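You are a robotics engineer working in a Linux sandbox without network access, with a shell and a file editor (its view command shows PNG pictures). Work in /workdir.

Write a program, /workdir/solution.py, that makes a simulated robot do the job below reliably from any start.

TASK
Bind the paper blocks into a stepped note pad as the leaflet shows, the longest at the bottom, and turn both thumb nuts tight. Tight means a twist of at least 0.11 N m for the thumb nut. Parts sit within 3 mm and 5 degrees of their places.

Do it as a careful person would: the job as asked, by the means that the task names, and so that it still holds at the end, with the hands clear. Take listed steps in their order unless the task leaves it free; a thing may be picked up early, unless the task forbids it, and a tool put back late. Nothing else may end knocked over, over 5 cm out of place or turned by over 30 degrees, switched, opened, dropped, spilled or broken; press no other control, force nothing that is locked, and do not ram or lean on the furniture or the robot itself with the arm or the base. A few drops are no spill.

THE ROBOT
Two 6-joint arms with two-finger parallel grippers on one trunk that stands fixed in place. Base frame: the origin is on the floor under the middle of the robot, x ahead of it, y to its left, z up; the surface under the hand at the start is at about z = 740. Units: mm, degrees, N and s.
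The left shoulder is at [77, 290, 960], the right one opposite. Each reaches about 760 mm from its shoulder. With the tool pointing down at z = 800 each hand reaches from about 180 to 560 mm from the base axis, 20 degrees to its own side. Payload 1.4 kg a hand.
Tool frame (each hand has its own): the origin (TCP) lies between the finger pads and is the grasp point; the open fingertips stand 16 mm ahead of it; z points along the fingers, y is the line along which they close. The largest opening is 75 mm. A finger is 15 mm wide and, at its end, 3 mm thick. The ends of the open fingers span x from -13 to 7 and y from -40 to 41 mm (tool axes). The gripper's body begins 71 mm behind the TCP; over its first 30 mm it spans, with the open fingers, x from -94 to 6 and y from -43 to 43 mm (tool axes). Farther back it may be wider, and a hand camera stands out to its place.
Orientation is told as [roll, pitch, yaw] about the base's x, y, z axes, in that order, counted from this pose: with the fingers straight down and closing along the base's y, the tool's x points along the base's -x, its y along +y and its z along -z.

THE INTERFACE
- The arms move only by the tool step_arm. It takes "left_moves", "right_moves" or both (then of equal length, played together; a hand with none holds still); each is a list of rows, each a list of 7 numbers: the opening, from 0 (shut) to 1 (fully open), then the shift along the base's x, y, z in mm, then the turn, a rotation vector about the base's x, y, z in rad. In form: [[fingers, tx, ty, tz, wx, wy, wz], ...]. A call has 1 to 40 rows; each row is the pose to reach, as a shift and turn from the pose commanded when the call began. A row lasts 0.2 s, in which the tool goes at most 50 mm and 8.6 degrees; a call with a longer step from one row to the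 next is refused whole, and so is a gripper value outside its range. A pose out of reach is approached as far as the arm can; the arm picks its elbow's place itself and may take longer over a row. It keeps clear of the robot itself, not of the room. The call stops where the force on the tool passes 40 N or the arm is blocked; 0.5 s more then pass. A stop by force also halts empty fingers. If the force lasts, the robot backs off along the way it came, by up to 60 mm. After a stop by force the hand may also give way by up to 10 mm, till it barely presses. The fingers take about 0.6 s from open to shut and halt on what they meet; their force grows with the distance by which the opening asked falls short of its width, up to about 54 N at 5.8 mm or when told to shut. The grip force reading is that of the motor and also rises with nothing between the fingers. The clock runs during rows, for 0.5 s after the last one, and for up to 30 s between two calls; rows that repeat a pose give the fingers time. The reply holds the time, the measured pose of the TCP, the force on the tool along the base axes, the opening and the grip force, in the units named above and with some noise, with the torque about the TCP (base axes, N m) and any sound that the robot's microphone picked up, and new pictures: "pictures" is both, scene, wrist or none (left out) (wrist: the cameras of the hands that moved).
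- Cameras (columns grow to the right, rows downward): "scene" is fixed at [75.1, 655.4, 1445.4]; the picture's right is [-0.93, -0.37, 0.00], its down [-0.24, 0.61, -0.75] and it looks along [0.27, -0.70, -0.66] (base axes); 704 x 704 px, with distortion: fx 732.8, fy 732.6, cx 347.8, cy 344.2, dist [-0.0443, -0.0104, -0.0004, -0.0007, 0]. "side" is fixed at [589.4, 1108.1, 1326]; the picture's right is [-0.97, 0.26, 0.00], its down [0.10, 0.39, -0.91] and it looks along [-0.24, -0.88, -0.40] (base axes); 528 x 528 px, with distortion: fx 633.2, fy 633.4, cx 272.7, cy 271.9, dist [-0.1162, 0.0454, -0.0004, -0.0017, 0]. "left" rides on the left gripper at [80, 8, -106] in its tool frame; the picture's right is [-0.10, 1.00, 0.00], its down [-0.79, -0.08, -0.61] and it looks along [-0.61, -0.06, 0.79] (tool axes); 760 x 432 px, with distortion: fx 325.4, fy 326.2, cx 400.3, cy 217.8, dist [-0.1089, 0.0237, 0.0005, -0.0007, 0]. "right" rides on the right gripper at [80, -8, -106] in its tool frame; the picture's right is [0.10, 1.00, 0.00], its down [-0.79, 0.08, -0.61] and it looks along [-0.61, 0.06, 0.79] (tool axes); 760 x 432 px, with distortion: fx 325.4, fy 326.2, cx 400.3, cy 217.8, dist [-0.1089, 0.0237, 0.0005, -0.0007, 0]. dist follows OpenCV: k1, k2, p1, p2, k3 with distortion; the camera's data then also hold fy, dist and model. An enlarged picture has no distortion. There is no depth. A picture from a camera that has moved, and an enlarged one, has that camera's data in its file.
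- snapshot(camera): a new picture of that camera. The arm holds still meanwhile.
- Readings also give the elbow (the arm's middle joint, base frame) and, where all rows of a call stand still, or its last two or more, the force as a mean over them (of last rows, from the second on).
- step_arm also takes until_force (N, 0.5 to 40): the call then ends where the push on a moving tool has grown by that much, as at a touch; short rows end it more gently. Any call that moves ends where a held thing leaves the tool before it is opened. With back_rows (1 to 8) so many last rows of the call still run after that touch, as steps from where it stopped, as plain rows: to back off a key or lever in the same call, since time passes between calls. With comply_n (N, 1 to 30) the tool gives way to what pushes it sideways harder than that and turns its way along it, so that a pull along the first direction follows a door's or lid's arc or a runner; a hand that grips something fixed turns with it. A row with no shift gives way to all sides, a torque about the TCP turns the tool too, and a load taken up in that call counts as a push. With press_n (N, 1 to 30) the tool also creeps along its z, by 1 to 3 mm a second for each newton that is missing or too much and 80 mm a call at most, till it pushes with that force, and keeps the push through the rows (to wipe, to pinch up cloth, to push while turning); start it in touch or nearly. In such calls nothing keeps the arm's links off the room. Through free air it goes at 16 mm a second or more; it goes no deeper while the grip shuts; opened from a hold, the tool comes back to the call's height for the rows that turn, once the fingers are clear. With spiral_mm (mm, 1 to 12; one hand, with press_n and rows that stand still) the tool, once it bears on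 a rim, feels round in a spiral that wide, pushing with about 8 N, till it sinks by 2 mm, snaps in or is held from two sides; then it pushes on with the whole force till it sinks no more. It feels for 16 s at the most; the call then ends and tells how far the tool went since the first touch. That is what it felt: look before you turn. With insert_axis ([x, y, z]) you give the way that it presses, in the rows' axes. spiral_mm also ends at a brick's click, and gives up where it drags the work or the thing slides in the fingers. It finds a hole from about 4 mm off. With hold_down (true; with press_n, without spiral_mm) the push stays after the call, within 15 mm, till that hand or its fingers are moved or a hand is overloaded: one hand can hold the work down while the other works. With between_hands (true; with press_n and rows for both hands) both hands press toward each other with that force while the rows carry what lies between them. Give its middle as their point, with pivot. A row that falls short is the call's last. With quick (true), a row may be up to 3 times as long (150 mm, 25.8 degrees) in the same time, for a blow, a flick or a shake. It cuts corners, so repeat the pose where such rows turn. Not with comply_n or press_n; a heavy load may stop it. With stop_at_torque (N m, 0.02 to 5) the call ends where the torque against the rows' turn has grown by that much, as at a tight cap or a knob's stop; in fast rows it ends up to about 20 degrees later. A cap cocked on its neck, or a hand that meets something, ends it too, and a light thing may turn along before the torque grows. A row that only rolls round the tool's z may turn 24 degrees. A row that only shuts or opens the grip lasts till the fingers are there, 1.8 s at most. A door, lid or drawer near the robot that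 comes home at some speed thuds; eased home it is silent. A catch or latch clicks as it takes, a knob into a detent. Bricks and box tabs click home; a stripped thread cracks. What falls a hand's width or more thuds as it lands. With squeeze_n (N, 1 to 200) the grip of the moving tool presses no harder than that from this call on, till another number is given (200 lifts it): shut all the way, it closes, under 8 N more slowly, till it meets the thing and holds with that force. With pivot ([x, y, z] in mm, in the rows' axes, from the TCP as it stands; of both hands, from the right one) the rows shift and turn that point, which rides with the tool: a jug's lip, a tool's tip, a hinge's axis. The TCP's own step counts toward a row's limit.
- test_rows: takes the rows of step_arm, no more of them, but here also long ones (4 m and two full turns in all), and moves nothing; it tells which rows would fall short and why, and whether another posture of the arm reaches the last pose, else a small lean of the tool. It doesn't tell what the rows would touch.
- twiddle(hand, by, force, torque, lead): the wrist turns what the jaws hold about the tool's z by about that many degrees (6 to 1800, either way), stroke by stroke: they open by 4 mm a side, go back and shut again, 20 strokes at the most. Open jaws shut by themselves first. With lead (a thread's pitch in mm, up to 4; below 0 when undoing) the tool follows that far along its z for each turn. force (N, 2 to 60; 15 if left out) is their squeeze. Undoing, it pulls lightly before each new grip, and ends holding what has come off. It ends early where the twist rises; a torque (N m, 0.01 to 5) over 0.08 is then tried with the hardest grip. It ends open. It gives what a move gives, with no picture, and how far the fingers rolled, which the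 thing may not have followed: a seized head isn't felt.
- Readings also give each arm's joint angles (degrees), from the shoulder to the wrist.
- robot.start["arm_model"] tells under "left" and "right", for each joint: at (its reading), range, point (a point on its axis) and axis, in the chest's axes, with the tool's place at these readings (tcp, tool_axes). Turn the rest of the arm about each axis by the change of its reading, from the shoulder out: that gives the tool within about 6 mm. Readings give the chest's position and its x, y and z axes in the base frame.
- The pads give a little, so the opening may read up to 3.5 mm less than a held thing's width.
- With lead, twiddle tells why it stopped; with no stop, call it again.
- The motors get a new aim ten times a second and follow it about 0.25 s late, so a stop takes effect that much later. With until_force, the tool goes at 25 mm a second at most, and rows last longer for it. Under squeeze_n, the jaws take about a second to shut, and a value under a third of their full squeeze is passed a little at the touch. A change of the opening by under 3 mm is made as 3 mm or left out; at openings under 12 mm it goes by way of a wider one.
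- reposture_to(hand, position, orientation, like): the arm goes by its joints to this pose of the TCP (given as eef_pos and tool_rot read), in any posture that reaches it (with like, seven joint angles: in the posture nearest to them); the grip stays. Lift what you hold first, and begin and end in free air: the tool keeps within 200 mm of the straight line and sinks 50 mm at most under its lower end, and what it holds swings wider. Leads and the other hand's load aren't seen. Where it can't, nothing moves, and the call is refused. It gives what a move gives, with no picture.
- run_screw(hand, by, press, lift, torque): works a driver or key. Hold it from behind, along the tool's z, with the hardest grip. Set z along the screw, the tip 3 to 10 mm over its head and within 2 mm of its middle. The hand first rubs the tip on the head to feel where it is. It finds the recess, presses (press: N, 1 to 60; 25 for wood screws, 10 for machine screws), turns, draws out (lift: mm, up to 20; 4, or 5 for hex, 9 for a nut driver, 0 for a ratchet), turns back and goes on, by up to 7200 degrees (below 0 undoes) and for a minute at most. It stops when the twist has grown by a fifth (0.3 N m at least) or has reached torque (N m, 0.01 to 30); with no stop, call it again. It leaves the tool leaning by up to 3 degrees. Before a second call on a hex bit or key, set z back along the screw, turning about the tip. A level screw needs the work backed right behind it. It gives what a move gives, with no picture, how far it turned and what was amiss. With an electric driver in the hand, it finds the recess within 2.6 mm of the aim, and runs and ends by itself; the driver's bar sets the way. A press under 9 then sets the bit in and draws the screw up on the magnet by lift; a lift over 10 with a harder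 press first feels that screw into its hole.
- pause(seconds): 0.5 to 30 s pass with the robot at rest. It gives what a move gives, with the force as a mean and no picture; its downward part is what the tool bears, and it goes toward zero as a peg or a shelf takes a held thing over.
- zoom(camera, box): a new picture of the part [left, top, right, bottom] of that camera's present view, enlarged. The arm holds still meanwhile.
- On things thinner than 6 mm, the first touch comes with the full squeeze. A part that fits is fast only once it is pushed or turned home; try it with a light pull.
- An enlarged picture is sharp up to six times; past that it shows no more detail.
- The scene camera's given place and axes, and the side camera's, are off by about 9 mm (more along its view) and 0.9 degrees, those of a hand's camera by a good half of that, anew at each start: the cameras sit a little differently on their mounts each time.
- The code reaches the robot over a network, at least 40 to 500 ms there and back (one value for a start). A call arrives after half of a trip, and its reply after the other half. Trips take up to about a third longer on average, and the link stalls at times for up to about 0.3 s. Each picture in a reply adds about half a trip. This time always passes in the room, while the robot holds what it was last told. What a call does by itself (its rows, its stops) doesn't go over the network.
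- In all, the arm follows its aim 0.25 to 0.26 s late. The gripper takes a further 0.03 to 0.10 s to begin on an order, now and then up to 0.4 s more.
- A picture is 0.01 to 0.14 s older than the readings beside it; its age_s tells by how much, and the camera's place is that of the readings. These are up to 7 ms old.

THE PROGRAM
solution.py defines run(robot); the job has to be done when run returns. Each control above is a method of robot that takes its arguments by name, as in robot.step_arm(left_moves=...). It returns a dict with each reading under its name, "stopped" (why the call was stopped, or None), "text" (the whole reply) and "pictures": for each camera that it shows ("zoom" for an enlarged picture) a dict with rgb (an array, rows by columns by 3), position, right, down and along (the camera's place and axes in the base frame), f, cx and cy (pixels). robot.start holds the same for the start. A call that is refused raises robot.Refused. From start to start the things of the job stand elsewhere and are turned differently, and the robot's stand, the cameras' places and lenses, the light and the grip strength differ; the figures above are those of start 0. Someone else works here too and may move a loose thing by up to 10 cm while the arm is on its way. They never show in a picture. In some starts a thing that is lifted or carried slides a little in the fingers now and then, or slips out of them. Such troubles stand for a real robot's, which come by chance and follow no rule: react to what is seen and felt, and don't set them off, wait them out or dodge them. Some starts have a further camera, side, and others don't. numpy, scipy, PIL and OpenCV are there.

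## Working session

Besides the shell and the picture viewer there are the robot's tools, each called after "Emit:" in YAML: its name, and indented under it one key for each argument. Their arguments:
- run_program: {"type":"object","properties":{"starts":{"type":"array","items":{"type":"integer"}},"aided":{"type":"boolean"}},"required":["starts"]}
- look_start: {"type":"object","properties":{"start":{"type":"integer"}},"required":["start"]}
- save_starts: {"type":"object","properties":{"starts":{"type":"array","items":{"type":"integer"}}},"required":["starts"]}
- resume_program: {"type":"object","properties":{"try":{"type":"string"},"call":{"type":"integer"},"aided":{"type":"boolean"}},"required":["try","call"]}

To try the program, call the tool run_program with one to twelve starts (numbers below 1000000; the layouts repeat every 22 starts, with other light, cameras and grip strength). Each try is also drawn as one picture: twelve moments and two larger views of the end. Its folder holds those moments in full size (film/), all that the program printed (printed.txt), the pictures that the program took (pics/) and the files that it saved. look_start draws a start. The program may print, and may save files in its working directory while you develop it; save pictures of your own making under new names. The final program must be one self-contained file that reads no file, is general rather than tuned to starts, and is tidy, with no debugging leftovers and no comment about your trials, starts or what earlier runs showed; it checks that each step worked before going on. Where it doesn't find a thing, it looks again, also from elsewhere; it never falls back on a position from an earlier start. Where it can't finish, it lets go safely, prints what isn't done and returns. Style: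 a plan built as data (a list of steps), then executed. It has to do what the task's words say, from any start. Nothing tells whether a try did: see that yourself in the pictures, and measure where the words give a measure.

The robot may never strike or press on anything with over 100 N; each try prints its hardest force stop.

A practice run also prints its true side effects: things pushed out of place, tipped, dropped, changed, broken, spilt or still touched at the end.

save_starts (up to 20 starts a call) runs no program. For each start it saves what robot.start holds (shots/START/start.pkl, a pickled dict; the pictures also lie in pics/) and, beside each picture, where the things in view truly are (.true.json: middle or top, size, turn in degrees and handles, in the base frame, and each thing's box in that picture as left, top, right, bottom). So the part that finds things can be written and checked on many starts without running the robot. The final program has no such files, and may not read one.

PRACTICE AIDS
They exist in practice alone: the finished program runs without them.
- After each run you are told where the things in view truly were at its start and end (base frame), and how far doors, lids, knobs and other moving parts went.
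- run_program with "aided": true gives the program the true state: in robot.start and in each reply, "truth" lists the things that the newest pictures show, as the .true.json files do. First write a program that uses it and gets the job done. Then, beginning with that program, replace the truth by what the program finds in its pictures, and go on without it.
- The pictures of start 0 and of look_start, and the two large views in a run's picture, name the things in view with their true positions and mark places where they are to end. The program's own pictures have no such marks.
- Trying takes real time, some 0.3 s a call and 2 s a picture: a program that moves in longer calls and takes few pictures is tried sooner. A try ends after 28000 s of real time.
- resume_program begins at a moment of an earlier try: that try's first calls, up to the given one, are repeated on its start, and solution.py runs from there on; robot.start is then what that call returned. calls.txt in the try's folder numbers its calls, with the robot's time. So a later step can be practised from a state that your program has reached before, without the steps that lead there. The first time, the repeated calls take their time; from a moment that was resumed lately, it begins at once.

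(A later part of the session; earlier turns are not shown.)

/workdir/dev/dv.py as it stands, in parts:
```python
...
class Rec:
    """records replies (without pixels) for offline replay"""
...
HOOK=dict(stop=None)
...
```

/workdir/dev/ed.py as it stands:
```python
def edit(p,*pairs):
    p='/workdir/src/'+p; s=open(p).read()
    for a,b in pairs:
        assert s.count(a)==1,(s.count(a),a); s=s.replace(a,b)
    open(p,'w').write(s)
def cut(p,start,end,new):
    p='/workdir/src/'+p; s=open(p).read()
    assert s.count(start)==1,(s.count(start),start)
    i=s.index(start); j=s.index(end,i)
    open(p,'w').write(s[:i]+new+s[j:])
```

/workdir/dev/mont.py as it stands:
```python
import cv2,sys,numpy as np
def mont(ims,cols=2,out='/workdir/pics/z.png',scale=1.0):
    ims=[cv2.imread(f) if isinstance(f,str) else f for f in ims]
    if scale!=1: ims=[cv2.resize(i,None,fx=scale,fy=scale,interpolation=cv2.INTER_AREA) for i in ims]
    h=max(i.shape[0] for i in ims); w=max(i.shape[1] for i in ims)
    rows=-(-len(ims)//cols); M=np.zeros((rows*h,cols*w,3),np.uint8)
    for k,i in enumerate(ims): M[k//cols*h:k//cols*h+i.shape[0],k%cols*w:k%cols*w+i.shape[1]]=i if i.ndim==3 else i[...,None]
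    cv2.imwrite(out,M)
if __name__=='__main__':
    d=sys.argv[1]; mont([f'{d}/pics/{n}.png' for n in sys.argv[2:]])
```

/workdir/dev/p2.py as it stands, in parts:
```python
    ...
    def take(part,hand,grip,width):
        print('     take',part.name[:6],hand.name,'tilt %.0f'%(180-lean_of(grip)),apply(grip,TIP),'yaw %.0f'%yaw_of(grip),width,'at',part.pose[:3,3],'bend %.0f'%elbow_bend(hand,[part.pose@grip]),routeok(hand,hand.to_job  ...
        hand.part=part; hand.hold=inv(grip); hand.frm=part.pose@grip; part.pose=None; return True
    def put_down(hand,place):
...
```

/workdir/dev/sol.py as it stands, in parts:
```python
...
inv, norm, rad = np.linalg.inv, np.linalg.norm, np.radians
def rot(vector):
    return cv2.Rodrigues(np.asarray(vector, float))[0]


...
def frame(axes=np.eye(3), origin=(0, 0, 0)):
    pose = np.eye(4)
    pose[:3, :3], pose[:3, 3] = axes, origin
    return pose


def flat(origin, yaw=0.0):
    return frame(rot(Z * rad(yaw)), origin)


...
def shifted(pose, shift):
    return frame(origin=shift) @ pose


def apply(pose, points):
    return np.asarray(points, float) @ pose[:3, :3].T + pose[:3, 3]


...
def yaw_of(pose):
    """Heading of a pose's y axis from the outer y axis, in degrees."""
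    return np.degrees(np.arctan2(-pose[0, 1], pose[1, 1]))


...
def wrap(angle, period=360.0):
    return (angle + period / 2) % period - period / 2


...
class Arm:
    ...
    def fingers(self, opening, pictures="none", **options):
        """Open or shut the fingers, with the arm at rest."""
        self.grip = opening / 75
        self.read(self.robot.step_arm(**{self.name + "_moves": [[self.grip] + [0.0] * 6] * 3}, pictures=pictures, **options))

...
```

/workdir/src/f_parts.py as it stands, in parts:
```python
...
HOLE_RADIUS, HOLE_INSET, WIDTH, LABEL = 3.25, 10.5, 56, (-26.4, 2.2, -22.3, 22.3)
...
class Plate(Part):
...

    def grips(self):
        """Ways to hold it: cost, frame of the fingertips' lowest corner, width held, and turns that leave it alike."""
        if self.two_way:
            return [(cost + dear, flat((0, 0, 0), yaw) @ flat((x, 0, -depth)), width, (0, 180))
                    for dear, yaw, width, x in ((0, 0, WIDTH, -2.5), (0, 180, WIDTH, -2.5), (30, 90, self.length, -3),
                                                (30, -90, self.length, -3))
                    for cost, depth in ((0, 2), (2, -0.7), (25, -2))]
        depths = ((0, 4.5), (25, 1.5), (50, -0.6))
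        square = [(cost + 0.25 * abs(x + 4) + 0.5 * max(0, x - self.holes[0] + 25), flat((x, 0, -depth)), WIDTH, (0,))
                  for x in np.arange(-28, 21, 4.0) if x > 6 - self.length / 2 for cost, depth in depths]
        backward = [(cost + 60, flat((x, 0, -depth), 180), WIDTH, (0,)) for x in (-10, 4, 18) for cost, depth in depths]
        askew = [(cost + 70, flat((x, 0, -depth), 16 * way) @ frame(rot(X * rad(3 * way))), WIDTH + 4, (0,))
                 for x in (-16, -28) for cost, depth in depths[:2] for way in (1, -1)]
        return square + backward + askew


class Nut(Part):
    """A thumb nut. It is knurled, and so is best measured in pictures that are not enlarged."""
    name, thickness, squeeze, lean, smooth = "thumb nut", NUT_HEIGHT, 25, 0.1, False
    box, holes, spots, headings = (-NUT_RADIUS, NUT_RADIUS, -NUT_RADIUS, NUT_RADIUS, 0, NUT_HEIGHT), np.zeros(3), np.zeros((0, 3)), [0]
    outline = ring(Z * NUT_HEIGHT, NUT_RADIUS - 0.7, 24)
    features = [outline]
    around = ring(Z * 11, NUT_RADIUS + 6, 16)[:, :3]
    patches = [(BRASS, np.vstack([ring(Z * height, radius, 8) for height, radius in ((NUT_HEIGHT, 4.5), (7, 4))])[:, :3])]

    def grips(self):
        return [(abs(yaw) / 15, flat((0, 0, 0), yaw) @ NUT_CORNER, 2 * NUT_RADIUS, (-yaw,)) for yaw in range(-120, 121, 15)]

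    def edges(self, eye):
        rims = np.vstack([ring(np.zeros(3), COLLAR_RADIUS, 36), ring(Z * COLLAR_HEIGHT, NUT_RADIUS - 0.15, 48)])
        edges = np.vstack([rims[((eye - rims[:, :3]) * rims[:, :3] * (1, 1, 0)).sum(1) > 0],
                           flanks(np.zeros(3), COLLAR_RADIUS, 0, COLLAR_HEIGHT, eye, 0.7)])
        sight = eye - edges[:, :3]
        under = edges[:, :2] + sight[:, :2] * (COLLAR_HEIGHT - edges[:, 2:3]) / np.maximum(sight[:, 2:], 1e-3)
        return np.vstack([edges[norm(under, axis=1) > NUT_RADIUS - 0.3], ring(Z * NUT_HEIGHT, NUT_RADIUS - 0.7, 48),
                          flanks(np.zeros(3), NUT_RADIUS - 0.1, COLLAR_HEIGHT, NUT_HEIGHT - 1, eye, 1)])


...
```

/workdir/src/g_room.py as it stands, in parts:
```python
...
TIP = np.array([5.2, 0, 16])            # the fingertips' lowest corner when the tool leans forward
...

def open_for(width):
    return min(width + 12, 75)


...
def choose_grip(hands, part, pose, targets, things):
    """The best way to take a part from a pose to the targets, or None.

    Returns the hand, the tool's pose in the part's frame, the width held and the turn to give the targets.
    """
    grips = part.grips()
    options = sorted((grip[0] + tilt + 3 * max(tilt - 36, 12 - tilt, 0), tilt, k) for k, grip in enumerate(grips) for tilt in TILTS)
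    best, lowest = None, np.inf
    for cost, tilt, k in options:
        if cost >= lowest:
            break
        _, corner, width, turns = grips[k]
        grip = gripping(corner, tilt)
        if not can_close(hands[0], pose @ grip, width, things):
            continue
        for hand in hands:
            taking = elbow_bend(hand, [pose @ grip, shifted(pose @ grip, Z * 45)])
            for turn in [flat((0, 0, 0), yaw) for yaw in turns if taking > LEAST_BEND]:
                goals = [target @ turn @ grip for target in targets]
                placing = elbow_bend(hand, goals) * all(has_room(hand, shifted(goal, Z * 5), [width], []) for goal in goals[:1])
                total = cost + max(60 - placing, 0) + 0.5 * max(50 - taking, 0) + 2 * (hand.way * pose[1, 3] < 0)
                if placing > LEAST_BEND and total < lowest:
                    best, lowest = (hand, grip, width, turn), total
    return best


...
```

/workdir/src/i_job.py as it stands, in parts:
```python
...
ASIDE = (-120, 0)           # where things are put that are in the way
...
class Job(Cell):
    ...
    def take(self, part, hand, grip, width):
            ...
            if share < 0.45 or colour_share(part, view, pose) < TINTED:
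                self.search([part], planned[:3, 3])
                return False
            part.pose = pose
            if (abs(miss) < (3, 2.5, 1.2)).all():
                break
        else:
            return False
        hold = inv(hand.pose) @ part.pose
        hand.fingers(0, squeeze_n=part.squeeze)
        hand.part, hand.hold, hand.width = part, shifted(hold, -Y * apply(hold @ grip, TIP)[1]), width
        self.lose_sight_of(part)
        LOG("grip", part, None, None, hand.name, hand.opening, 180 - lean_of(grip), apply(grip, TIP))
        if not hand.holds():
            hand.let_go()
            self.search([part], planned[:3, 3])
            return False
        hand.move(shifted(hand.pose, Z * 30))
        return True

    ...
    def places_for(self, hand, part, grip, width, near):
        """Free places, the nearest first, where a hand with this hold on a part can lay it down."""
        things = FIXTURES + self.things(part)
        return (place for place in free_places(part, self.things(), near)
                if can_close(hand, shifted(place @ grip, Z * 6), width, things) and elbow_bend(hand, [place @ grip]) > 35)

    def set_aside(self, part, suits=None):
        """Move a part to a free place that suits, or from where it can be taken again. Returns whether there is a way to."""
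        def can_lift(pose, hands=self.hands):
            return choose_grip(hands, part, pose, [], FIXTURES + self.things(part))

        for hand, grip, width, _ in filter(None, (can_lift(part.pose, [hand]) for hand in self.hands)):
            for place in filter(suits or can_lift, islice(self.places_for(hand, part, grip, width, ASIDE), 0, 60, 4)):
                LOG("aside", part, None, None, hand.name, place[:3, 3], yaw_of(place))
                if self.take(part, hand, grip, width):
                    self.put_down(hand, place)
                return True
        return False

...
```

```bash
cd /workdir; for s in 47 69; do sed -n '/== 2/,$p' runs/039_start$s/log.txt | grep -v creep | cut -c1-200; done
```

```text
== 2 put the pink paper block on the posts  call 39 t 69  
   sides   [44 17 69  4 32]
   sides   [44 17 69  4 32]
identify #16 pink p False share 0.53 col 0.38 marks 0.04 [ 56.8 276.9  14. ] -0.56 0.62
   sides   [77 75 41 66 60]
   sides   [42 67 76 75  0]
   sides   [77 75 41 66 60]
identify #17 pink p True share 0.79 col 0.95 marks 0.41 [ 56.1 266.7  14. ] 0.03 0.10
   sides   [40 64 75 20 48]
   sides   [40 64 75 20 48]
identify #18 pink p True share 0.72 col 0.39 marks 0.20 [ 55.3 265.5  14.2] 0.51 0.36
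  down #19 pink p 0.83 [ 3.  -3.6 -1.8] 0.50
  down #20 pink p 0.84 [ 0.6  2.6 -2.1] 0.52
  down #21 pink p 0.83 [ 1.  -1.3 -0.7] 0.49
grip  pink p right 55.60 45.08 [-16.    0.   -4.5]
inspect #22 pink p 0.64 0.54 slip [  5.8   2.8 -17.3  -2.3   4.6   1.7] at [61.3  1.7 39.7 -2.1  4.5  1.5]
inspect #23 pink p 0.71 0.70 slip [13.2  3.9 -9.4 -4.  12.9  1. ] at [73.   3.  58.  -4.  12.8  1.1]
inspect #24 pink p 0.65 0.82 slip [ 1.4  0.5 -0.2 -0.1  1.   0.1] at [63.  -2.  51.8  0.3  0.4  0.3]
inspect #25 pink p 0.63 0.82 slip [ 0.7  0.5  0.  -0.   0.1 -0.5] at [60.7  1.4 41.9 -0.9  1.1  0.4]
seated #26 pink p 0.42 0.44 [ 0.  -2.8  0.2  1.2 -0.5  0.1]
seated #27 pink p 0.60 0.70 [-3.   0.1  7.8 -0.1 -1.2  0.1]
!!   could not put the pink paper block on the posts: the pink paper block does not lie flat on the stack
seated #28 pink p 0.58 0.69 [-2.3 -0.   7.  -0.2 -0.3 -0.1]
   sides   [88 78 80 81 69]
   sides   [81 82 87 78  0]
   sides   [88 78 80 81 69]
identify #29 pink p True share 0.76 col 0.95 marks 0.69 [16.7  0.   8. ] 16.04 0.07
   sides   [85 87 62 73 63]
   sides   [85 87 62 73 63]
identify #30 pink p True share 0.82 col 0.79 marks 0.62 [15.6  0.5  8. ] 16.10 0.07
  down #31 pink p 0.85 [-1.7 -0.   0.6] 0.72
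grip  pink p right 55.10 12.00 [-4.   0.   0.6]
inspect #32 pink p 0.69 0.82 slip [-1.2 -0.1  0.9  0.3 -0.1  0.2] at [58.3 -0.2 61.8  0.7  0.   0.2]
inspect #33 pink p 0.71 0.81 slip [-0.   0.  -0.1  0.1 -0.1  0.1] at [57.7  0.5 54.4  0.4 -0.7  0.1]
inspect #34 pink p 0.66 0.82 slip [ 0.  -0.  -0.1 -0.1 -0.1 -0. ] at [59.3  0.5 41.  -0.7  0.  -0.2]
seated #35 pink p 0.74 0.83 [-0.   0.   0.1 -0.1  0.1  0.2]
== 3 take the hands clear  call 136 t 218  
!!   done
== 2 put the pink paper block on the posts  call 38 t 75  
   sides   [16 70 80 16 61]
   sides   [16 70 80 16 61]
identify #16 pink p True share 0.64 col 0.50 marks 0.16 [ 55.4 265.4  14.2] 0.32 0.48
  down #17 pink p 0.81 [-0.5 -2.4 -1. ] 0.55
grip  pink p right 55.40 45.08 [-16.    0.   -4.5]
inspect #18 pink p 0.62 0.52 slip [ -7.7  -0.5 -11.6   0.    5.7   1. ] at [51.6 -1.1 43.9 -0.   5.8  1.2]
inspect #19 pink p 0.69 0.80 slip [ 8.4  2.6 -8.  -3.4 11.9  1.1] at [67.7  2.8 60.3 -3.2 11.3  1.3]
inspect #20 pink p 0.63 0.83 slip [ 1.8  0.3 -0.  -0.  -0.   0.6] at [61.4 -1.  52.1  0.2 -0.3  0.8]
inspect #21 pink p 0.61 0.78 slip [-1.  -0.5  0.  -0.  -0.1  0.3] at [60.1  0.8 42.6 -0.6  0.3  1.2]
seated #22 pink p 0.43 0.47 [-2.8 -2.1 -0.8  1.7 -0.7  0.2]
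seated #23 pink p 0.56 0.72 [-2.5 -0.2  6.8 -0.1 -1.3  0.2]
!!   could not put the pink paper block on the posts: the pink paper block does not lie flat on the stack
seated #24 pink p 0.53 0.73 [-1.  -1.2  4.   1.8 -1.1  1.1]
   sides   [91 82 84 88 73]
   sides   [85 88 91 82  0]
   sides   [91 82 84 88 73]
identify #25 pink p True share 0.74 col 0.96 marks 0.73 [21.8  2.3  8. ] 15.19 0.18
   sides   [89 88 57 71 65]
   sides   [89 88 57 71 65]
identify #26 pink p True share 0.82 col 0.85 marks 0.57 [20.7  3.   7.9] 15.26 0.06
  down #27 pink p 0.84 [-2.  -0.2  0.3] 0.80
grip  pink p right 55.40 12.00 [-4.   0.   0.6]
inspect #28 pink p 0.67 0.81 slip [-0.4 -0.   0.6  0.3 -0.1  0. ] at [58.6 -0.7 62.1  0.3  0.1  0. ]
inspect #29 pink p 0.61 0.79 slip [-0.   0.1 -0.   0.  -0.1  0. ] at [58.1 -0.7 52.1  0.1 -0.4 -0.3]
inspect #30 pink p 0.65 0.80 slip [ 0.1 -0.1 -0.2  0.1 -0.   0. ] at [60.5  0.5 43.4 -0.5  0.2 -0.3]
seated #31 pink p 0.73 0.89 [-0.  -0.4  0.1 -0.  -0.2  0.2]
== 3 take the hands clear  call 127 t 203  
!!   done
```

```bash
cd /workdir/dev; python3 - <<'EOF'
from ed import *
cut('f_parts.py','''    def grips(self):
        """Ways to hold it''','''class Nut(Part)''','''    def grips(self, rough):
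        """Ways to hold it: cost, frame of the fingertips' lowest corner, width held, and turns that leave it alike."""
        if self.two_way:
            return [(cost + dear, flat((0, 0, 0), yaw) @ flat((x, 0, -depth)), width, (0, 180))
                    for dear, yaw, width, x in ((0, 0, WIDTH, -2.5), (0, 180, WIDTH, -2.5), (30, 90, self.length, -3),
                                                (30, -90, self.length, -3))
                    for cost, depth in ((0, 2), (2, -0.7), (25, -2))]
        depths = ((0, 4.5), (25, 1.5), (50, -0.6))
        square = [(cost + 0.25 * abs(x + 4) + 0.5 * max(0, x - self.holes[0] + 25), flat((x, 0, -depth)), WIDTH, (0,))
                  for x in np.arange(-28, 21, 4.0) if x > 6 - self.length / 2 for cost, depth in depths]
        backward = [(cost + 60, flat((x, 0, -depth), 180), WIDTH, (0,)) for x in (-10, 4, 18) for cost, depth in depths]
        askew = [(cost + 70, flat((x, 0, -depth), 16 * way) @ frame(rot(X * rad(3 * way))), WIDTH + 4, (0,))
                 for x in (-16, -28) for cost, depth in depths[:2] for way in (1, -1) if rough]
        return square + backward + askew


''')
edit('f_parts.py',('    def grips(self):\n        return [(abs(yaw)','    def grips(self, rough):\n        return [(abs(yaw)'))
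edit('g_room.py',('grips = part.grips()','grips = part.grips(rough=not targets)'),
('''def open_for(width):''','''def closed_on(part, grip):
    """The tool's pose in a part's frame once the fingers, closing from this pose, have squared and centred the part."""
    tip = apply(grip, TIP)
    grip = flat(tip, -wrap(yaw_of(grip), 90) * isinstance(part, Plate)) @ shifted(grip, -tip)
    across = rot(Z * rad(yaw_of(grip))) @ Y
    return shifted(grip, -across * (across @ tip))


def open_for(width):'''))
edit('i_job.py',('''        hold = inv(hand.pose) @ part.pose
        hand.fingers(0, squeeze_n=part.squeeze)
        hand.part, hand.hold, hand.width = part, shifted(hold, -Y * apply(hold @ grip, TIP)[1]), width
''','''        hold = inv(closed_on(part, inv(part.pose) @ hand.pose))
        hand.fingers(0, squeeze_n=part.squeeze)
        hand.part, hand.hold, hand.width = part, hold, width
'''),('self.places_for(hand, part, grip, width, ASIDE)','self.places_for(hand, part, closed_on(part, grip), width, ASIDE)'))
EOF
python3 build.py; sed -i 's/hand.hold=inv(grip)/hand.hold=inv(closed_on(part,grip))/' p2.py; time python3 p2.py 039_start47
```

```text
start 47 layout 3
     take purple right tilt 12 [-4.   0.  -4.5] yaw -0 56 at [ 30.26 103.61  14.05] bend 60 
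     take blue p right tilt 12 [-4.   0.  -4.5] yaw -0 56 at [  33.67 -185.01   13.95] bend 120 
     take teal p right tilt 12 [-4.   0.  -4.5] yaw -0 56 at [  37.87 -104.55   13.83] bend 110 
     take green  right tilt 36 [-4.   0.  -4.5] yaw -0 56 at [ 41.71 187.47  13.99] bend 50 
    4.3 s
     take yellow right tilt 12 [-4.   0.  -4.5] yaw -0 56 at [  59.11 -268.48   13.91] bend 116 
     take orange right tilt 12 [-4.   0.  -4.5] yaw -0 56 at [-107.34  105.03   13.96] bend 91 
     take red pa right tilt 0 [-4.   0.  -4.5] yaw -0 56 at [-103.77 -186.01   13.84] bend 140 
aside  pink p right [-120.  100.   14.] -0.00
     take pink p right tilt 45 [-16.    0.   -4.5] yaw 16 60 at [ 56.38 267.25  13.9 ] bend 40 
     put 
     take pink p right tilt 12 [ 0.   0.  -4.5] yaw -0 56 at [-120.  100.   14.] bend 94 
    46.2 s
     take front  right tilt 12 [-12.    0.   -4.5] yaw -0 56 at [-95.42 186.12  13.93] bend 58 
     take bindin right tilt 12 [-2.5  0.   0.7] yaw -0 56 at [-93.97 -54.02   0.81] bend 130 
   nut right 24 [ 94. -16.]
     take thumb  right tilt 12 [-2.   0.   5.5] yaw -0 16 at [-133.62   28.81    0.89] bend 116 
   nut right 24 [ 90. -20.]
     take thumb  right tilt 12 [-2.   0.   5.5] yaw -0 16 at [-177.5   -60.3     0.87] bend 142 
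real	0m54.908s
user	0m55.002s
sys	0m0.080s
```

```bash
cd /workdir; cat > solution.py <<'EOF'
import sys; sys.path.insert(0,'/workdir/dev')
from dv import *
def run(robot):
    HOOK.update(stop=None,most=8)
    try: sol.run(Rec(robot))
    except Stop: pass
EOF
cp solution.py dev/wrap.py
```

```text
(no output)
```

Emit:
run_program:
  starts: [91,48,52,53,54,57,58,50,55,59,60,61]
  aided: true

```text
start 91: the program ran to its end; ended at 778 s after 512 calls; force stops 0; side effects: none; picture: runs/040_start91/film.png
truly, at the start (base frame, mm): purple paper block middle [555.0, -254.0, 755.0], turned -134.0 degrees; blue paper block middle [354.0, -460.0, 755.0], turned -136.0 degrees; teal paper block middle [414.0, -407.0, 755.0], turned -134.0 degrees; green paper block middle [623.0, -203.0, 755.0], turned -136.0 degrees; yellow paper block middle [313.0, -537.0, 755.0], turned -134.0 degrees; orange paper block middle [459.0, -156.0, 755.0], turned -136.0 degrees; red paper block middle [256.0, -364.0, 755.0], turned -134.0 degrees; pink paper block middle [689.0, -157.0, 755.0], turned -135.0 degrees; front cover middle [525.0, -107.0, 755.0], turned -134.0 degrees; binding bar middle [357.0, -278.0, 742.0], turned 134.0 degrees; thumb nut middle [388.0, -191.0, 747.0], turned 49.0 degrees; thumb nut middle [294.0, -224.0, 747.0], turned -163.0 degrees; back board middle [462.0, -306.0, 763.0], turned -135.0 degrees; leaflet middle [602.0, -446.0, 873.0], turned -135.0 degrees
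truly, at the end (base frame, mm): purple paper block middle [463.0, -308.0, 749.0], turned -135.0 degrees; blue paper block middle [466.0, -311.0, 752.0], turned -135.0 degrees; teal paper block middle [469.0, -314.0, 755.0], turned -135.0 degrees; green paper block middle [472.0, -316.0, 758.0], turned -135.0 degrees; yellow paper block middle [475.0, -319.0, 761.0], turned -135.0 degrees; orange paper block middle [478.0, -322.0, 764.0], turned -135.0 degrees; red paper block middle [480.0, -325.0, 767.0], turned -135.0 degrees; pink paper block middle [482.0, -328.0, 770.0], turned -135.0 degrees; front cover middle [486.0, -331.0, 773.0], turned -135.0 degrees; binding bar middle [503.0, -347.0, 776.0], turned 45.0 degrees; thumb nut middle [388.0, -191.0, 747.0], turned 49.0 degrees; thumb nut middle [519.0, -250.0, 751.0], turned -162.0 degrees; back board middle [461.0, -306.0, 763.0], turned -135.0 degrees; leaflet middle [602.0, -446.0, 873.0], turned -135.0 degrees
could not put the purple paper block on the posts: the purple paper block slipped out of the right hand
could not screw the left thumb nut down: the thumb nut does not go onto the posts
could not screw the left thumb nut down: the thumb nut does not go onto the posts
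could not screw the left thumb nut down: the thumb nut does not go onto the posts
could not screw the left thumb nut down: the thumb nut does not go onto the posts
not done: screw the left thumb nut down; screw the right thumb nut down; tighten the right thumb nut; tighten the left thumb nut; take the hands clear

start 48: the program ran to its end; ended at 211 s after 126 calls; force stops 0; side effects: none; picture: runs/040_start48/film.png
truly, at the start (base frame, mm): purple paper block middle [572.0, 163.0, 755.0], turned -89.0 degrees; blue paper block middle [573.0, -128.0, 755.0], turned -96.0 degrees; teal paper block middle [580.0, -45.0, 755.0], turned -89.0 degrees; green paper block middle [584.0, 246.0, 755.0], turned -91.0 degrees; yellow paper block middle [588.0, -209.0, 755.0], turned -89.0 degrees; orange paper block middle [435.0, 165.0, 755.0], turned -91.0 degrees; red paper block middle [440.0, -139.0, 755.0], turned -92.0 degrees; pink paper block middle [600.0, 328.0, 755.0], turned -91.0 degrees; front cover middle [447.0, 301.0, 755.0], turned -87.0 degrees; binding bar middle [424.0, 107.0, 750.0], turned 107.0 degrees; thumb nut middle [391.0, 23.0, 747.0], turned -63.0 degrees; thumb nut middle [362.0, 70.0, 747.0], turned 60.0 degrees; back board middle [543.0, 60.0, 763.0], turned -90.0 degrees; green tape roll middle [505.0, 450.0, 747.0], turned -90.0 degrees; blue tape roll middle [440.0, 525.0, 747.0], turned -90.0 degrees; wooden core middle [529.0, 522.0, 761.0], turned -90.0 degrees
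truly, at the end (base frame, mm): purple paper block middle [545.0, 59.0, 749.0], turned -90.0 degrees; blue paper block middle [550.0, 59.0, 752.0], turned -90.0 degrees; teal paper block middle [580.0, -45.0, 755.0], turned -89.0 degrees; green paper block middle [584.0, 246.0, 755.0], turned -91.0 degrees; yellow paper block middle [588.0, -209.0, 755.0], turned -89.0 degrees; orange paper block middle [435.0, 165.0, 755.0], turned -91.0 degrees; red paper block middle [440.0, -139.0, 755.0], turned -92.0 degrees; pink paper block middle [600.0, 328.0, 755.0], turned -91.0 degrees; front cover middle [447.0, 301.0, 755.0], turned -87.0 degrees; binding bar middle [424.0, 107.0, 750.0], turned 107.0 degrees; thumb nut middle [391.0, 23.0, 747.0], turned -63.0 degrees; thumb nut middle [362.0, 70.0, 747.0], turned 60.0 degrees; back board middle [542.0, 59.0, 763.0], turned -90.0 degrees; leaflet middle [741.0, 60.0, 873.0], turned -90.0 degrees
could not put the teal paper block on the posts: the left hand cannot reach there
could not lay the teal paper block down: the left hand cannot reach there
could not lay the teal paper block down: the left hand cannot reach there
could not lay the teal paper block down: the left hand cannot reach there
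could not free the hands: the left hand cannot reach there
could not put the teal paper block on the posts: the left hand cannot reach there
could not put the teal paper block on the posts: the left hand cannot reach there
could not put the teal paper block on the posts: the left hand cannot reach there

start 52: the program ran to its end; ended at 536 s after 350 calls; force stops 0; side effects: none; picture: runs/040_start52/film.png
truly, at the start (base frame, mm): purple paper block middle [520.0, 166.0, 755.0], turned -87.0 degrees; blue paper block middle [526.0, -125.0, 755.0], turned -91.0 degrees; teal paper block middle [530.0, -45.0, 755.0], turned -89.0 degrees; green paper block middle [534.0, 246.0, 755.0], turned -91.0 degrees; yellow paper block middle [543.0, -207.0, 755.0], turned -85.0 degrees; orange paper block middle [385.0, 165.0, 755.0], turned -91.0 degrees; red paper block middle [389.0, -126.0, 755.0], turned -89.0 degrees; pink paper block middle [550.0, 328.0, 755.0], turned -91.0 degrees; front cover middle [396.0, 257.0, 755.0], turned -88.0 degrees; binding bar middle [386.0, -196.0, 746.0], turned -98.0 degrees; thumb nut middle [310.0, 39.0, 747.0], turned -78.0 degrees; thumb nut middle [372.0, 98.0, 747.0], turned -163.0 degrees; back board middle [493.0, 60.0, 763.0], turned -90.0 degrees; green tape roll middle [455.0, 450.0, 747.0], turned -90.0 degrees; leaflet middle [691.0, 60.0, 873.0], turned -90.0 degrees
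truly, at the end (base frame, mm): purple paper block middle [496.0, 60.0, 749.0], turned -90.0 degrees; blue paper block middle [499.0, 61.0, 752.0], turned -90.0 degrees; teal paper block middle [503.0, 60.0, 755.0], turned -90.0 degrees; green paper block middle [508.0, 60.0, 758.0], turned -90.0 degrees; yellow paper block middle [511.0, 61.0, 761.0], turned -90.0 degrees; orange paper block middle [516.0, 60.0, 764.0], turned -90.0 degrees; red paper block middle [520.0, 61.0, 767.0], turned -90.0 degrees; pink paper block middle [524.0, 59.0, 770.0], turned -90.0 degrees; front cover middle [528.0, 60.0, 773.0], turned -90.0 degrees; binding bar middle [386.0, -196.0, 746.0], turned -98.0 degrees; thumb nut middle [310.0, 39.0, 747.0], turned -78.0 degrees; thumb nut middle [372.0, 98.0, 747.0], turned -163.0 degrees; green tape roll middle [455.0, 450.0, 747.0], turned -90.0 degrees; blue tape roll middle [390.0, 525.0, 747.0], turned -90.0 degrees; wooden core middle [479.0, 522.0, 761.0], turned -90.0 degrees; yellow tape roll middle [395.0, 615.0, 747.0], turned -90.0 degrees
could not put the binding bar on the posts: the left arm was stopped on its way: row 8 (row 8: the arm would meet the other arm; short by 31.0 mm and 2.0 degrees)
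could not put the binding bar on the posts: the left arm was stopped on its way: row 1 (row 1: the arm would meet the other arm; short by 34.0 mm and 2.0 degrees)
could not put the binding bar on the posts: the left arm was stopped on its way: row 1 (row 1: the arm would meet the other arm; short by 35.0 mm and 2.0 degrees)
could not put the binding bar on the posts: the left arm was stopped on its way: row 1 (row 1: the arm would meet the other arm; short by 34.0 mm and 2.0 degrees)
not done: put the binding bar on the posts; screw the left thumb nut down; screw the right thumb nut down; tighten the right thumb nut; tighten the left thumb nut; take the hands clear

start 53: the program ran to its end; ended at 1304 s after 731 calls; force stops 0; side effects: none; picture: runs/040_start53/film.png
truly, at the start (base frame, mm): purple paper block middle [522.0, 163.0, 755.0], turned -89.0 degrees; blue paper block middle [526.0, -125.0, 755.0], turned -91.0 degrees; teal paper block middle [530.0, -45.0, 755.0], turned -89.0 degrees; green paper block middle [534.0, 246.0, 755.0], turned -91.0 degrees; yellow paper block middle [538.0, -209.0, 755.0], turned -89.0 degrees; orange paper block middle [385.0, 165.0, 755.0], turned -91.0 degrees; red paper block middle [392.0, -135.0, 755.0], turned -89.0 degrees; pink paper block middle [550.0, 328.0, 755.0], turned -91.0 degrees; front cover middle [397.0, 246.0, 755.0], turned -89.0 degrees; binding bar middle [500.0, -168.0, 754.0], turned -1.0 degrees; thumb nut middle [385.0, 84.0, 747.0], turned -143.0 degrees; thumb nut middle [329.0, 48.0, 747.0], turned 58.0 degrees; back board middle [493.0, 60.0, 763.0], turned -90.0 degrees; leaflet middle [691.0, 60.0, 873.0], turned -90.0 degrees; green tape roll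 middle [455.0, 450.0, 747.0], turned -90.0 degrees
truly, at the end (base frame, mm): purple paper block middle [495.0, 60.0, 749.0], turned -89.0 degrees; blue paper block middle [500.0, 60.0, 752.0], turned -89.0 degrees; teal paper block middle [504.0, 59.0, 755.0], turned -89.0 degrees; green paper block middle [507.0, 61.0, 758.0], turned -90.0 degrees; yellow paper block middle [511.0, 60.0, 761.0], turned -89.0 degrees; orange paper block middle [516.0, 60.0, 764.0], turned -89.0 degrees; red paper block middle [520.0, 60.0, 767.0], turned -89.0 degrees; pink paper block middle [524.0, 60.0, 770.0], turned -90.0 degrees; front cover middle [528.0, 61.0, 773.0], turned -90.0 degrees; binding bar middle [552.0, 60.0, 776.0], turned -90.0 degrees; thumb nut middle [552.0, 81.0, 786.0], turned 130.0 degrees; thumb nut middle [552.0, 41.0, 786.0], turned -35.0 degrees; green tape roll middle [455.0, 450.0, 747.0], turned -90.0 degrees; blue tape roll middle [390.0, 525.0, 747.0], turned -90.0 degrees; wooden core middle [479.0, 522.0, 761.0], turned -90.0 degrees; red tape roll middle [552.0, 450.0, 747.0], turned -90.0 degrees
done

start 54: the program ran to its end; ended at 391 s after 248 calls; force stops 0; side effects: none; picture: runs/040_start54/film.png
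truly, at the start (base frame, mm): purple paper block middle [572.0, 113.0, 755.0], turned -89.0 degrees; blue paper block middle [569.0, -179.0, 755.0], turned -94.0 degrees; teal paper block middle [580.0, -95.0, 755.0], turned -89.0 degrees; green paper block middle [584.0, 196.0, 755.0], turned -91.0 degrees; yellow paper block middle [588.0, -259.0, 755.0], turned -89.0 degrees; orange paper block middle [435.0, 115.0, 755.0], turned -91.0 degrees; red paper block middle [439.0, -176.0, 755.0], turned -89.0 degrees; pink paper block middle [600.0, 278.0, 755.0], turned -91.0 degrees; front cover middle [447.0, 196.0, 755.0], turned -89.0 degrees; binding bar middle [501.0, -370.0, 742.0], turned 144.0 degrees; thumb nut middle [358.0, -92.0, 747.0], turned -88.0 degrees; thumb nut middle [385.0, -35.0, 747.0], turned -89.0 degrees; blue tape roll middle [440.0, 475.0, 747.0], turned -90.0 degrees; yellow tape roll middle [445.0, 565.0, 747.0], turned -90.0 degrees; green tape roll middle [505.0, 400.0, 747.0], turned -90.0 degrees; wooden core middle [529.0, 472.0, 761.0], turned -90.0 degrees
truly, at the end (base frame, mm): purple paper block middle [545.0, 9.0, 749.0], turned -89.0 degrees; blue paper block middle [550.0, 10.0, 752.0], turned -90.0 degrees; teal paper block middle [554.0, 9.0, 755.0], turned -90.0 degrees; green paper block middle [557.0, 11.0, 758.0], turned -90.0 degrees; yellow paper block middle [562.0, 10.0, 761.0], turned -90.0 degrees; orange paper block middle [435.0, 115.0, 755.0], turned -91.0 degrees; red paper block middle [439.0, -176.0, 755.0], turned -89.0 degrees; pink paper block middle [600.0, 278.0, 755.0], turned -91.0 degrees; front cover middle [447.0, 196.0, 755.0], turned -89.0 degrees; binding bar middle [501.0, -370.0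, 742.0], turned 144.0 degrees; thumb nut middle [358.0, -92.0, 747.0], turned -88.0 degrees; thumb nut middle [385.0, -35.0, 747.0], turned -89.0 degrees; blue tape roll middle [440.0, 475.0, 747.0], turned -90.0 degrees; green tape roll middle [505.0, 400.0, 747.0], turned -90.0 degrees; yellow tape roll middle [445.0, 565.0, 747.0], turned -90.0 degrees; wooden core middle [529.0, 472.0, 761.0], turned -90.0 degrees
could not put the orange paper block on the posts: there is no way to take the orange paper block
could not put the orange paper block on the posts: there is no way to take the orange paper block
could not put the orange paper block on the posts: there is no way to take the orange paper block
could not put the orange paper block on the posts: there is no way to take the orange paper block
not done: put the orange paper block on the posts; put the red paper block on the posts; put the pink paper block on the posts; put the front cover on the posts; put the binding bar on the posts; screw the left thumb nut down; screw the right thumb nut down; tighten the right thumb nut; tighten the left thumb nut; take the hands clear

start 57: the program ran to its end; ended at 1296 s after 733 calls; force stops 0; side effects: none; picture: runs/040_start57/film.png
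truly, at the start (base frame, mm): purple paper block middle [522.0, 63.0, 755.0], turned -89.0 degrees; blue paper block middle [526.0, -225.0, 755.0], turned -91.0 degrees; teal paper block middle [530.0, -145.0, 755.0], turned -89.0 degrees; green paper block middle [521.0, 148.0, 755.0], turned -88.0 degrees; yellow paper block middle [537.0, -307.0, 755.0], turned -94.0 degrees; orange paper block middle [385.0, 65.0, 755.0], turned -91.0 degrees; red paper block middle [389.0, -226.0, 755.0], turned -89.0 degrees; pink paper block middle [550.0, 228.0, 755.0], turned -91.0 degrees; front cover middle [397.0, 146.0, 755.0], turned -89.0 degrees; binding bar middle [349.0, -85.0, 742.0], turned -175.0 degrees; thumb nut middle [305.0, -2.0, 747.0], turned -126.0 degrees; thumb nut middle [372.0, -37.0, 747.0], turned -72.0 degrees; back board middle [493.0, -40.0, 763.0], turned -90.0 degrees; green tape roll middle [455.0, 350.0, 747.0], turned -90.0 degrees; blue tape roll middle [390.0, 425.0, 747.0], turned -90.0 degrees; red tape roll middle [552.0, 350.0, 747.0], turned -90.0 degrees
truly, at the end (base frame, mm): purple paper block middle [495.0, -39.0, 749.0], turned -90.0 degrees; blue paper block middle [500.0, -40.0, 752.0], turned -89.0 degrees; teal paper block middle [504.0, -40.0, 755.0], turned -89.0 degrees; green paper block middle [508.0, -39.0, 758.0], turned -90.0 degrees; yellow paper block middle [511.0, -39.0, 761.0], turned -90.0 degrees; orange paper block middle [515.0, -39.0, 764.0], turned -90.0 degrees; red paper block middle [519.0, -39.0, 767.0], turned -90.0 degrees; pink paper block middle [523.0, -39.0, 770.0], turned -90.0 degrees; front cover middle [527.0, -39.0, 773.0], turned -90.0 degrees; binding bar middle [551.0, -40.0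, 776.0], turned 90.0 degrees; thumb nut middle [552.0, -59.0, 786.0], turned 162.0 degrees; thumb nut middle [551.0, -19.0, 786.0], turned -116.0 degrees; blue tape roll middle [390.0, 425.0, 747.0], turned -90.0 degrees; green tape roll middle [455.0, 350.0, 747.0], turned -90.0 degrees; wooden core middle [479.0, 422.0, 761.0], turned -90.0 degrees; yellow tape roll middle [395.0, 515.0, 747.0], turned -90.0 degrees
done

start 58: the program ran to its end; ended at 1344 s after 724 calls; force stops 0; side effects: none; picture: runs/040_start58/film.png
truly, at the start (base frame, mm): purple paper block middle [517.0, 9.0, 755.0], turned -89.0 degrees; blue paper block middle [526.0, -275.0, 755.0], turned -91.0 degrees; teal paper block middle [530.0, -195.0, 755.0], turned -89.0 degrees; green paper block middle [534.0, 96.0, 755.0], turned -91.0 degrees; yellow paper block middle [538.0, -359.0, 755.0], turned -89.0 degrees; orange paper block middle [370.0, 18.0, 755.0], turned -92.0 degrees; red paper block middle [389.0, -276.0, 755.0], turned -89.0 degrees; pink paper block middle [550.0, 178.0, 755.0], turned -91.0 degrees; front cover middle [397.0, 96.0, 755.0], turned -89.0 degrees; binding bar middle [441.0, -354.0, 752.0], turned -60.0 degrees; thumb nut middle [352.0, -75.0, 747.0], turned -22.0 degrees; thumb nut middle [390.0, -95.0, 747.0], turned 37.0 degrees; blue tape roll middle [390.0, 375.0, 747.0], turned -90.0 degrees; yellow tape roll middle [395.0, 465.0, 747.0], turned -90.0 degrees; wooden core middle [479.0, 372.0, 761.0], turned -90.0 degrees; wooden core middle [479.0, 448.0, 761.0], turned -90.0 degrees
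truly, at the end (base frame, mm): purple paper block middle [495.0, -91.0, 749.0], turned -89.0 degrees; blue paper block middle [500.0, -90.0, 752.0], turned -89.0 degrees; teal paper block middle [503.0, -90.0, 755.0], turned -89.0 degrees; green paper block middle [507.0, -90.0, 758.0], turned -90.0 degrees; yellow paper block middle [511.0, -91.0, 761.0], turned -88.0 degrees; orange paper block middle [515.0, -90.0, 764.0], turned -89.0 degrees; red paper block middle [519.0, -89.0, 767.0], turned -89.0 degrees; pink paper block middle [523.0, -89.0, 770.0], turned -89.0 degrees; front cover middle [527.0, -89.0, 773.0], turned -89.0 degrees; binding bar middle [551.0, -88.0, 776.0], turned -90.0 degrees; thumb nut middle [551.0, -69.0, 786.0], turned -59.0 degrees; thumb nut middle [552.0, -109.0, 786.0], turned 0.0 degrees; blue tape roll middle [390.0, 375.0, 747.0], turned -90.0 degrees; yellow tape roll middle [395.0, 465.0, 747.0], turned -90.0 degrees; green tape roll middle [455.0, 300.0, 747.0], turned -90.0 degrees; wooden core middle [479.0, 372.0, 761.0], turned -90.0 degrees
could not put the pink paper block on the posts: the pink paper block slipped out of the left hand
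done

start 50: the program ran to its end; ended at 668 s after 355 calls; force stops 0; side effects: none; picture: runs/040_start50/film.png
truly, at the start (base frame, mm): purple paper block middle [572.0, 163.0, 755.0], turned -89.0 degrees; blue paper block middle [576.0, -125.0, 755.0], turned -91.0 degrees; teal paper block middle [580.0, -45.0, 755.0], turned -89.0 degrees; green paper block middle [584.0, 246.0, 755.0], turned -91.0 degrees; yellow paper block middle [588.0, -209.0, 755.0], turned -89.0 degrees; orange paper block middle [435.0, 165.0, 755.0], turned -91.0 degrees; red paper block middle [439.0, -126.0, 755.0], turned -89.0 degrees; pink paper block middle [600.0, 328.0, 755.0], turned -91.0 degrees; front cover middle [447.0, 246.0, 755.0], turned -89.0 degrees; binding bar middle [405.0, -193.0, 754.0], turned -2.0 degrees; thumb nut middle [389.0, 91.0, 747.0], turned -117.0 degrees; thumb nut middle [377.0, 27.0, 747.0], turned 143.0 degrees; blue tape roll middle [440.0, 525.0, 747.0], turned -90.0 degrees; yellow tape roll middle [445.0, 615.0, 747.0], turned -90.0 degrees; green tape roll middle [505.0, 450.0, 747.0], turned -90.0 degrees; wooden core middle [529.0, 522.0, 761.0], turned -90.0 degrees
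truly, at the end (base frame, mm): purple paper block middle [546.0, 59.0, 749.0], turned -90.0 degrees; blue paper block middle [549.0, 59.0, 752.0], turned -90.0 degrees; teal paper block middle [553.0, 59.0, 755.0], turned -90.0 degrees; green paper block middle [558.0, 60.0, 758.0], turned -90.0 degrees; yellow paper block middle [561.0, 60.0, 761.0], turned -90.0 degrees; orange paper block middle [565.0, 59.0, 764.0], turned -90.0 degrees; red paper block middle [569.0, 59.0, 767.0], turned -90.0 degrees; pink paper block middle [574.0, 59.0, 770.0], turned -90.0 degrees; front cover middle [578.0, 59.0, 773.0], turned -91.0 degrees; binding bar middle [405.0, -193.0, 754.0], turned -2.0 degrees; thumb nut middle [389.0, 91.0, 747.0], turned -117.0 degrees; thumb nut middle [377.0, 27.0, 747.0], turned 143.0 degrees; blue tape roll middle [440.0, 525.0, 747.0], turned -90.0 degrees; green tape roll middle [505.0, 450.0, 747.0], turned -90.0 degrees; wooden core middle [529.0, 522.0, 761.0], turned -90.0 degrees; yellow tape roll middle [445.0, 615.0, 747.0], turned -90.0 degrees
could not put the binding bar on the posts: the left arm was stopped on its way: row 9 (row 9: the arm would meet the other arm; short by 1.0 mm and 6.0 degrees)
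could not put the binding bar on the posts: the left arm was stopped on its way: row 1 (row 1: the arm would meet the other arm; short by 4.0 mm and 6.0 degrees)
could not put the binding bar on the posts: the left arm was stopped on its way: row 1 (row 1: the arm would meet the other arm; short by 4.0 mm and 6.0 degrees)
could not put the binding bar on the posts: the left arm was stopped on its way: row 1 (row 1: the arm would meet the other arm; short by 4.0 mm and 6.0 degrees)
not done: put the binding bar on the posts; screw the left thumb nut down; screw the right thumb nut down; tighten the right thumb nut; tighten the left thumb nut; take the hands clear

start 55: the program ran to its end; ended at 1286 s after 710 calls; force stops 0; side effects: none; picture: runs/040_start55/film.png
truly, at the start (base frame, mm): purple paper block middle [522.0, 63.0, 755.0], turned -89.0 degrees; blue paper block middle [526.0, -225.0, 755.0], turned -91.0 degrees; teal paper block middle [530.0, -145.0, 755.0], turned -89.0 degrees; green paper block middle [534.0, 146.0, 755.0], turned -91.0 degrees; yellow paper block middle [538.0, -309.0, 755.0], turned -89.0 degrees; orange paper block middle [385.0, 65.0, 755.0], turned -91.0 degrees; red paper block middle [389.0, -226.0, 755.0], turned -89.0 degrees; pink paper block middle [550.0, 228.0, 755.0], turned -91.0 degrees; front cover middle [397.0, 146.0, 755.0], turned -89.0 degrees; binding bar middle [535.0, -358.0, 752.0], turned -127.0 degrees; thumb nut middle [469.0, 14.0, 747.0], turned -5.0 degrees; thumb nut middle [358.0, -24.0, 747.0], turned -31.0 degrees; blue tape roll middle [390.0, 425.0, 747.0], turned -90.0 degrees; yellow tape roll middle [395.0, 515.0, 747.0], turned -90.0 degrees; wooden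 core middle [479.0, 422.0, 761.0], turned -90.0 degrees; green tape roll middle [455.0, 350.0, 747.0], turned -90.0 degrees
truly, at the end (base frame, mm): purple paper block middle [495.0, -39.0, 749.0], turned -89.0 degrees; blue paper block middle [500.0, -41.0, 752.0], turned -88.0 degrees; teal paper block middle [504.0, -41.0, 755.0], turned -88.0 degrees; green paper block middle [507.0, -41.0, 758.0], turned -89.0 degrees; yellow paper block middle [512.0, -40.0, 761.0], turned -90.0 degrees; orange paper block middle [515.0, -39.0, 764.0], turned -90.0 degrees; red paper block middle [519.0, -40.0, 767.0], turned -89.0 degrees; pink paper block middle [523.0, -40.0, 770.0], turned -89.0 degrees; front cover middle [527.0, -39.0, 773.0], turned -90.0 degrees; binding bar middle [551.0, -39.0, 776.0], turned -90.0 degrees; thumb nut middle [552.0, -59.0, 786.0], turned -122.0 degrees; thumb nut middle [551.0, -19.0, 786.0], turned -74.0 degrees; blue tape roll middle [390.0, 425.0, 747.0], turned -90.0 degrees; green tape roll middle [455.0, 350.0, 747.0], turned -90.0 degrees; wooden core middle [479.0, 422.0, 761.0], turned -90.0 degrees; yellow tape roll middle [395.0, 515.0, 747.0], turned -90.0 degrees
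done

start 59: the program ran to its end; ended at 1346 s after 775 calls; force stops 0; side effects: none; picture: runs/040_start59/film.png
truly, at the start (base frame, mm): purple paper block middle [472.0, 63.0, 755.0], turned -89.0 degrees; blue paper block middle [476.0, -225.0, 755.0], turned -91.0 degrees; teal paper block middle [480.0, -145.0, 755.0], turned -89.0 degrees; green paper block middle [473.0, 148.0, 755.0], turned -94.0 degrees; yellow paper block middle [488.0, -309.0, 755.0], turned -89.0 degrees; orange paper block middle [335.0, 65.0, 755.0], turned -91.0 degrees; red paper block middle [339.0, -226.0, 755.0], turned -89.0 degrees; pink paper block middle [500.0, 232.0, 755.0], turned -94.0 degrees; front cover middle [346.0, 164.0, 755.0], turned -89.0 degrees; binding bar middle [261.0, -34.0, 742.0], turned -109.0 degrees; thumb nut middle [317.0, -27.0, 747.0], turned -73.0 degrees; thumb nut middle [281.0, -101.0, 747.0], turned 20.0 degrees; back board middle [443.0, -40.0, 763.0], turned -90.0 degrees; green tape roll middle [405.0, 350.0, 747.0], turned -90.0 degrees; red tape roll middle [502.0, 350.0, 747.0], turned -90.0 degrees; blue tape roll middle [340.0, 425.0, 747.0], turned -90.0 degrees
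truly, at the end (base frame, mm): purple paper block middle [446.0, -40.0, 749.0], turned -89.0 degrees; blue paper block middle [450.0, -40.0, 752.0], turned -89.0 degrees; teal paper block middle [454.0, -40.0, 755.0], turned -89.0 degrees; green paper block middle [458.0, -40.0, 758.0], turned -89.0 degrees; yellow paper block middle [462.0, -40.0, 761.0], turned -88.0 degrees; orange paper block middle [466.0, -40.0, 764.0], turned -88.0 degrees; red paper block middle [470.0, -40.0, 767.0], turned -88.0 degrees; pink paper block middle [474.0, -40.0, 770.0], turned -89.0 degrees; front cover middle [478.0, -39.0, 773.0], turned -89.0 degrees; binding bar middle [502.0, -39.0, 776.0], turned 91.0 degrees; thumb nut middle [502.0, -59.0, 786.0], turned -105.0 degrees; thumb nut middle [501.0, -19.0, 786.0], turned -19.0 degrees; blue tape roll middle [340.0, 425.0, 747.0], turned -90.0 degrees; green tape roll middle [405.0, 350.0, 747.0], turned -90.0 degrees; wooden core middle [429.0, 422.0, 761.0], turned -90.0 degrees; yellow tape roll middle [345.0, 515.0, 747.0], turned -90.0 degrees
could not screw the right thumb nut down: the thumb nut does not go onto the posts
done

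start 60: the program ran to its end; ended at 1533 s after 763 calls; force stops 0; side effects: none; picture: runs/040_start60/film.png
truly, at the start (base frame, mm): purple paper block middle [522.0, 113.0, 755.0], turned -89.0 degrees; blue paper block middle [526.0, -175.0, 755.0], turned -91.0 degrees; teal paper block middle [530.0, -95.0, 755.0], turned -89.0 degrees; green paper block middle [522.0, 189.0, 755.0], turned -92.0 degrees; yellow paper block middle [538.0, -259.0, 755.0], turned -89.0 degrees; orange paper block middle [385.0, 115.0, 755.0], turned -91.0 degrees; red paper block middle [390.0, -192.0, 755.0], turned -89.0 degrees; pink paper block middle [551.0, 286.0, 755.0], turned -91.0 degrees; front cover middle [397.0, 196.0, 755.0], turned -89.0 degrees; binding bar middle [512.0, -276.0, 759.0], turned 111.0 degrees; thumb nut middle [357.0, -26.0, 747.0], turned -134.0 degrees; thumb nut middle [330.0, 52.0, 747.0], turned 44.0 degrees; back board middle [493.0, 10.0, 763.0], turned -90.0 degrees; green tape roll middle [455.0, 400.0, 747.0], turned -90.0 degrees; leaflet middle [691.0, 10.0, 873.0], turned -90.0 degrees; red tape roll middle [552.0, 400.0, 747.0], turned -90.0 degrees
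truly, at the end (base frame, mm): purple paper block middle [496.0, 10.0, 749.0], turned -89.0 degrees; blue paper block middle [500.0, 8.0, 752.0], turned -88.0 degrees; teal paper block middle [504.0, 8.0, 755.0], turned -88.0 degrees; green paper block middle [508.0, 10.0, 758.0], turned -90.0 degrees; yellow paper block middle [512.0, 10.0, 761.0], turned -89.0 degrees; orange paper block middle [516.0, 10.0, 764.0], turned -89.0 degrees; red paper block middle [520.0, 10.0, 767.0], turned -89.0 degrees; pink paper block middle [524.0, 10.0, 770.0], turned -89.0 degrees; front cover middle [528.0, 10.0, 773.0], turned -89.0 degrees; binding bar middle [552.0, 11.0, 776.0], turned 90.0 degrees; thumb nut middle [551.0, 31.0, 786.0], turned 136.0 degrees; thumb nut middle [552.0, -9.0, 786.0], turned 9.0 degrees; blue tape roll middle [390.0, 475.0, 747.0], turned -90.0 degrees; green tape roll middle [455.0, 400.0, 747.0], turned -90.0 degrees; wooden core middle [479.0, 472.0, 761.0], turned -90.0 degrees; yellow tape roll middle [395.0, 565.0, 747.0], turned -90.0 degrees
could not tighten the right thumb nut: the thumb nut is not on its post
done

start 61: the program ran to its end; ended at 1273 s after 714 calls; force stops 0; side effects: none; picture: runs/040_start61/film.png
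truly, at the start (base frame, mm): purple paper block middle [522.0, 13.0, 755.0], turned -89.0 degrees; blue paper block middle [522.0, -283.0, 755.0], turned -87.0 degrees; teal paper block middle [530.0, -195.0, 755.0], turned -89.0 degrees; green paper block middle [534.0, 96.0, 755.0], turned -91.0 degrees; yellow paper block middle [538.0, -359.0, 755.0], turned -89.0 degrees; orange paper block middle [385.0, 15.0, 755.0], turned -91.0 degrees; red paper block middle [389.0, -276.0, 755.0], turned -89.0 degrees; pink paper block middle [550.0, 178.0, 755.0], turned -91.0 degrees; front cover middle [397.0, 96.0, 755.0], turned -89.0 degrees; binding bar middle [369.0, -105.0, 742.0], turned 129.0 degrees; thumb nut middle [350.0, -116.0, 747.0], turned 41.0 degrees; thumb nut middle [311.0, -14.0, 747.0], turned 44.0 degrees; green tape roll middle [455.0, 300.0, 747.0], turned -90.0 degrees; back board middle [493.0, -90.0, 763.0], turned -90.0 degrees; blue tape roll middle [390.0, 375.0, 747.0], turned -90.0 degrees; wooden core middle [479.0, 372.0, 761.0], turned -90.0 degrees
truly, at the end (base frame, mm): purple paper block middle [495.0, -90.0, 749.0], turned -90.0 degrees; blue paper block middle [499.0, -90.0, 752.0], turned -90.0 degrees; teal paper block middle [504.0, -90.0, 755.0], turned -90.0 degrees; green paper block middle [507.0, -90.0, 758.0], turned -90.0 degrees; yellow paper block middle [512.0, -90.0, 761.0], turned -90.0 degrees; orange paper block middle [515.0, -90.0, 764.0], turned -89.0 degrees; red paper block middle [520.0, -90.0, 767.0], turned -90.0 degrees; pink paper block middle [523.0, -90.0, 770.0], turned -89.0 degrees; front cover middle [527.0, -89.0, 773.0], turned -90.0 degrees; binding bar middle [551.0, -89.0,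 776.0], turned 90.0 degrees; thumb nut middle [552.0, -69.0, 786.0], turned -7.0 degrees; thumb nut middle [552.0, -109.0, 786.0], turned -6.0 degrees; blue tape roll middle [390.0, 375.0, 747.0], turned -90.0 degrees; yellow tape roll middle [395.0, 465.0, 747.0], turned -90.0 degrees; green tape roll middle [455.0, 300.0, 747.0], turned -90.0 degrees; wooden core middle [479.0, 372.0, 761.0], turned -90.0 degrees
done
```

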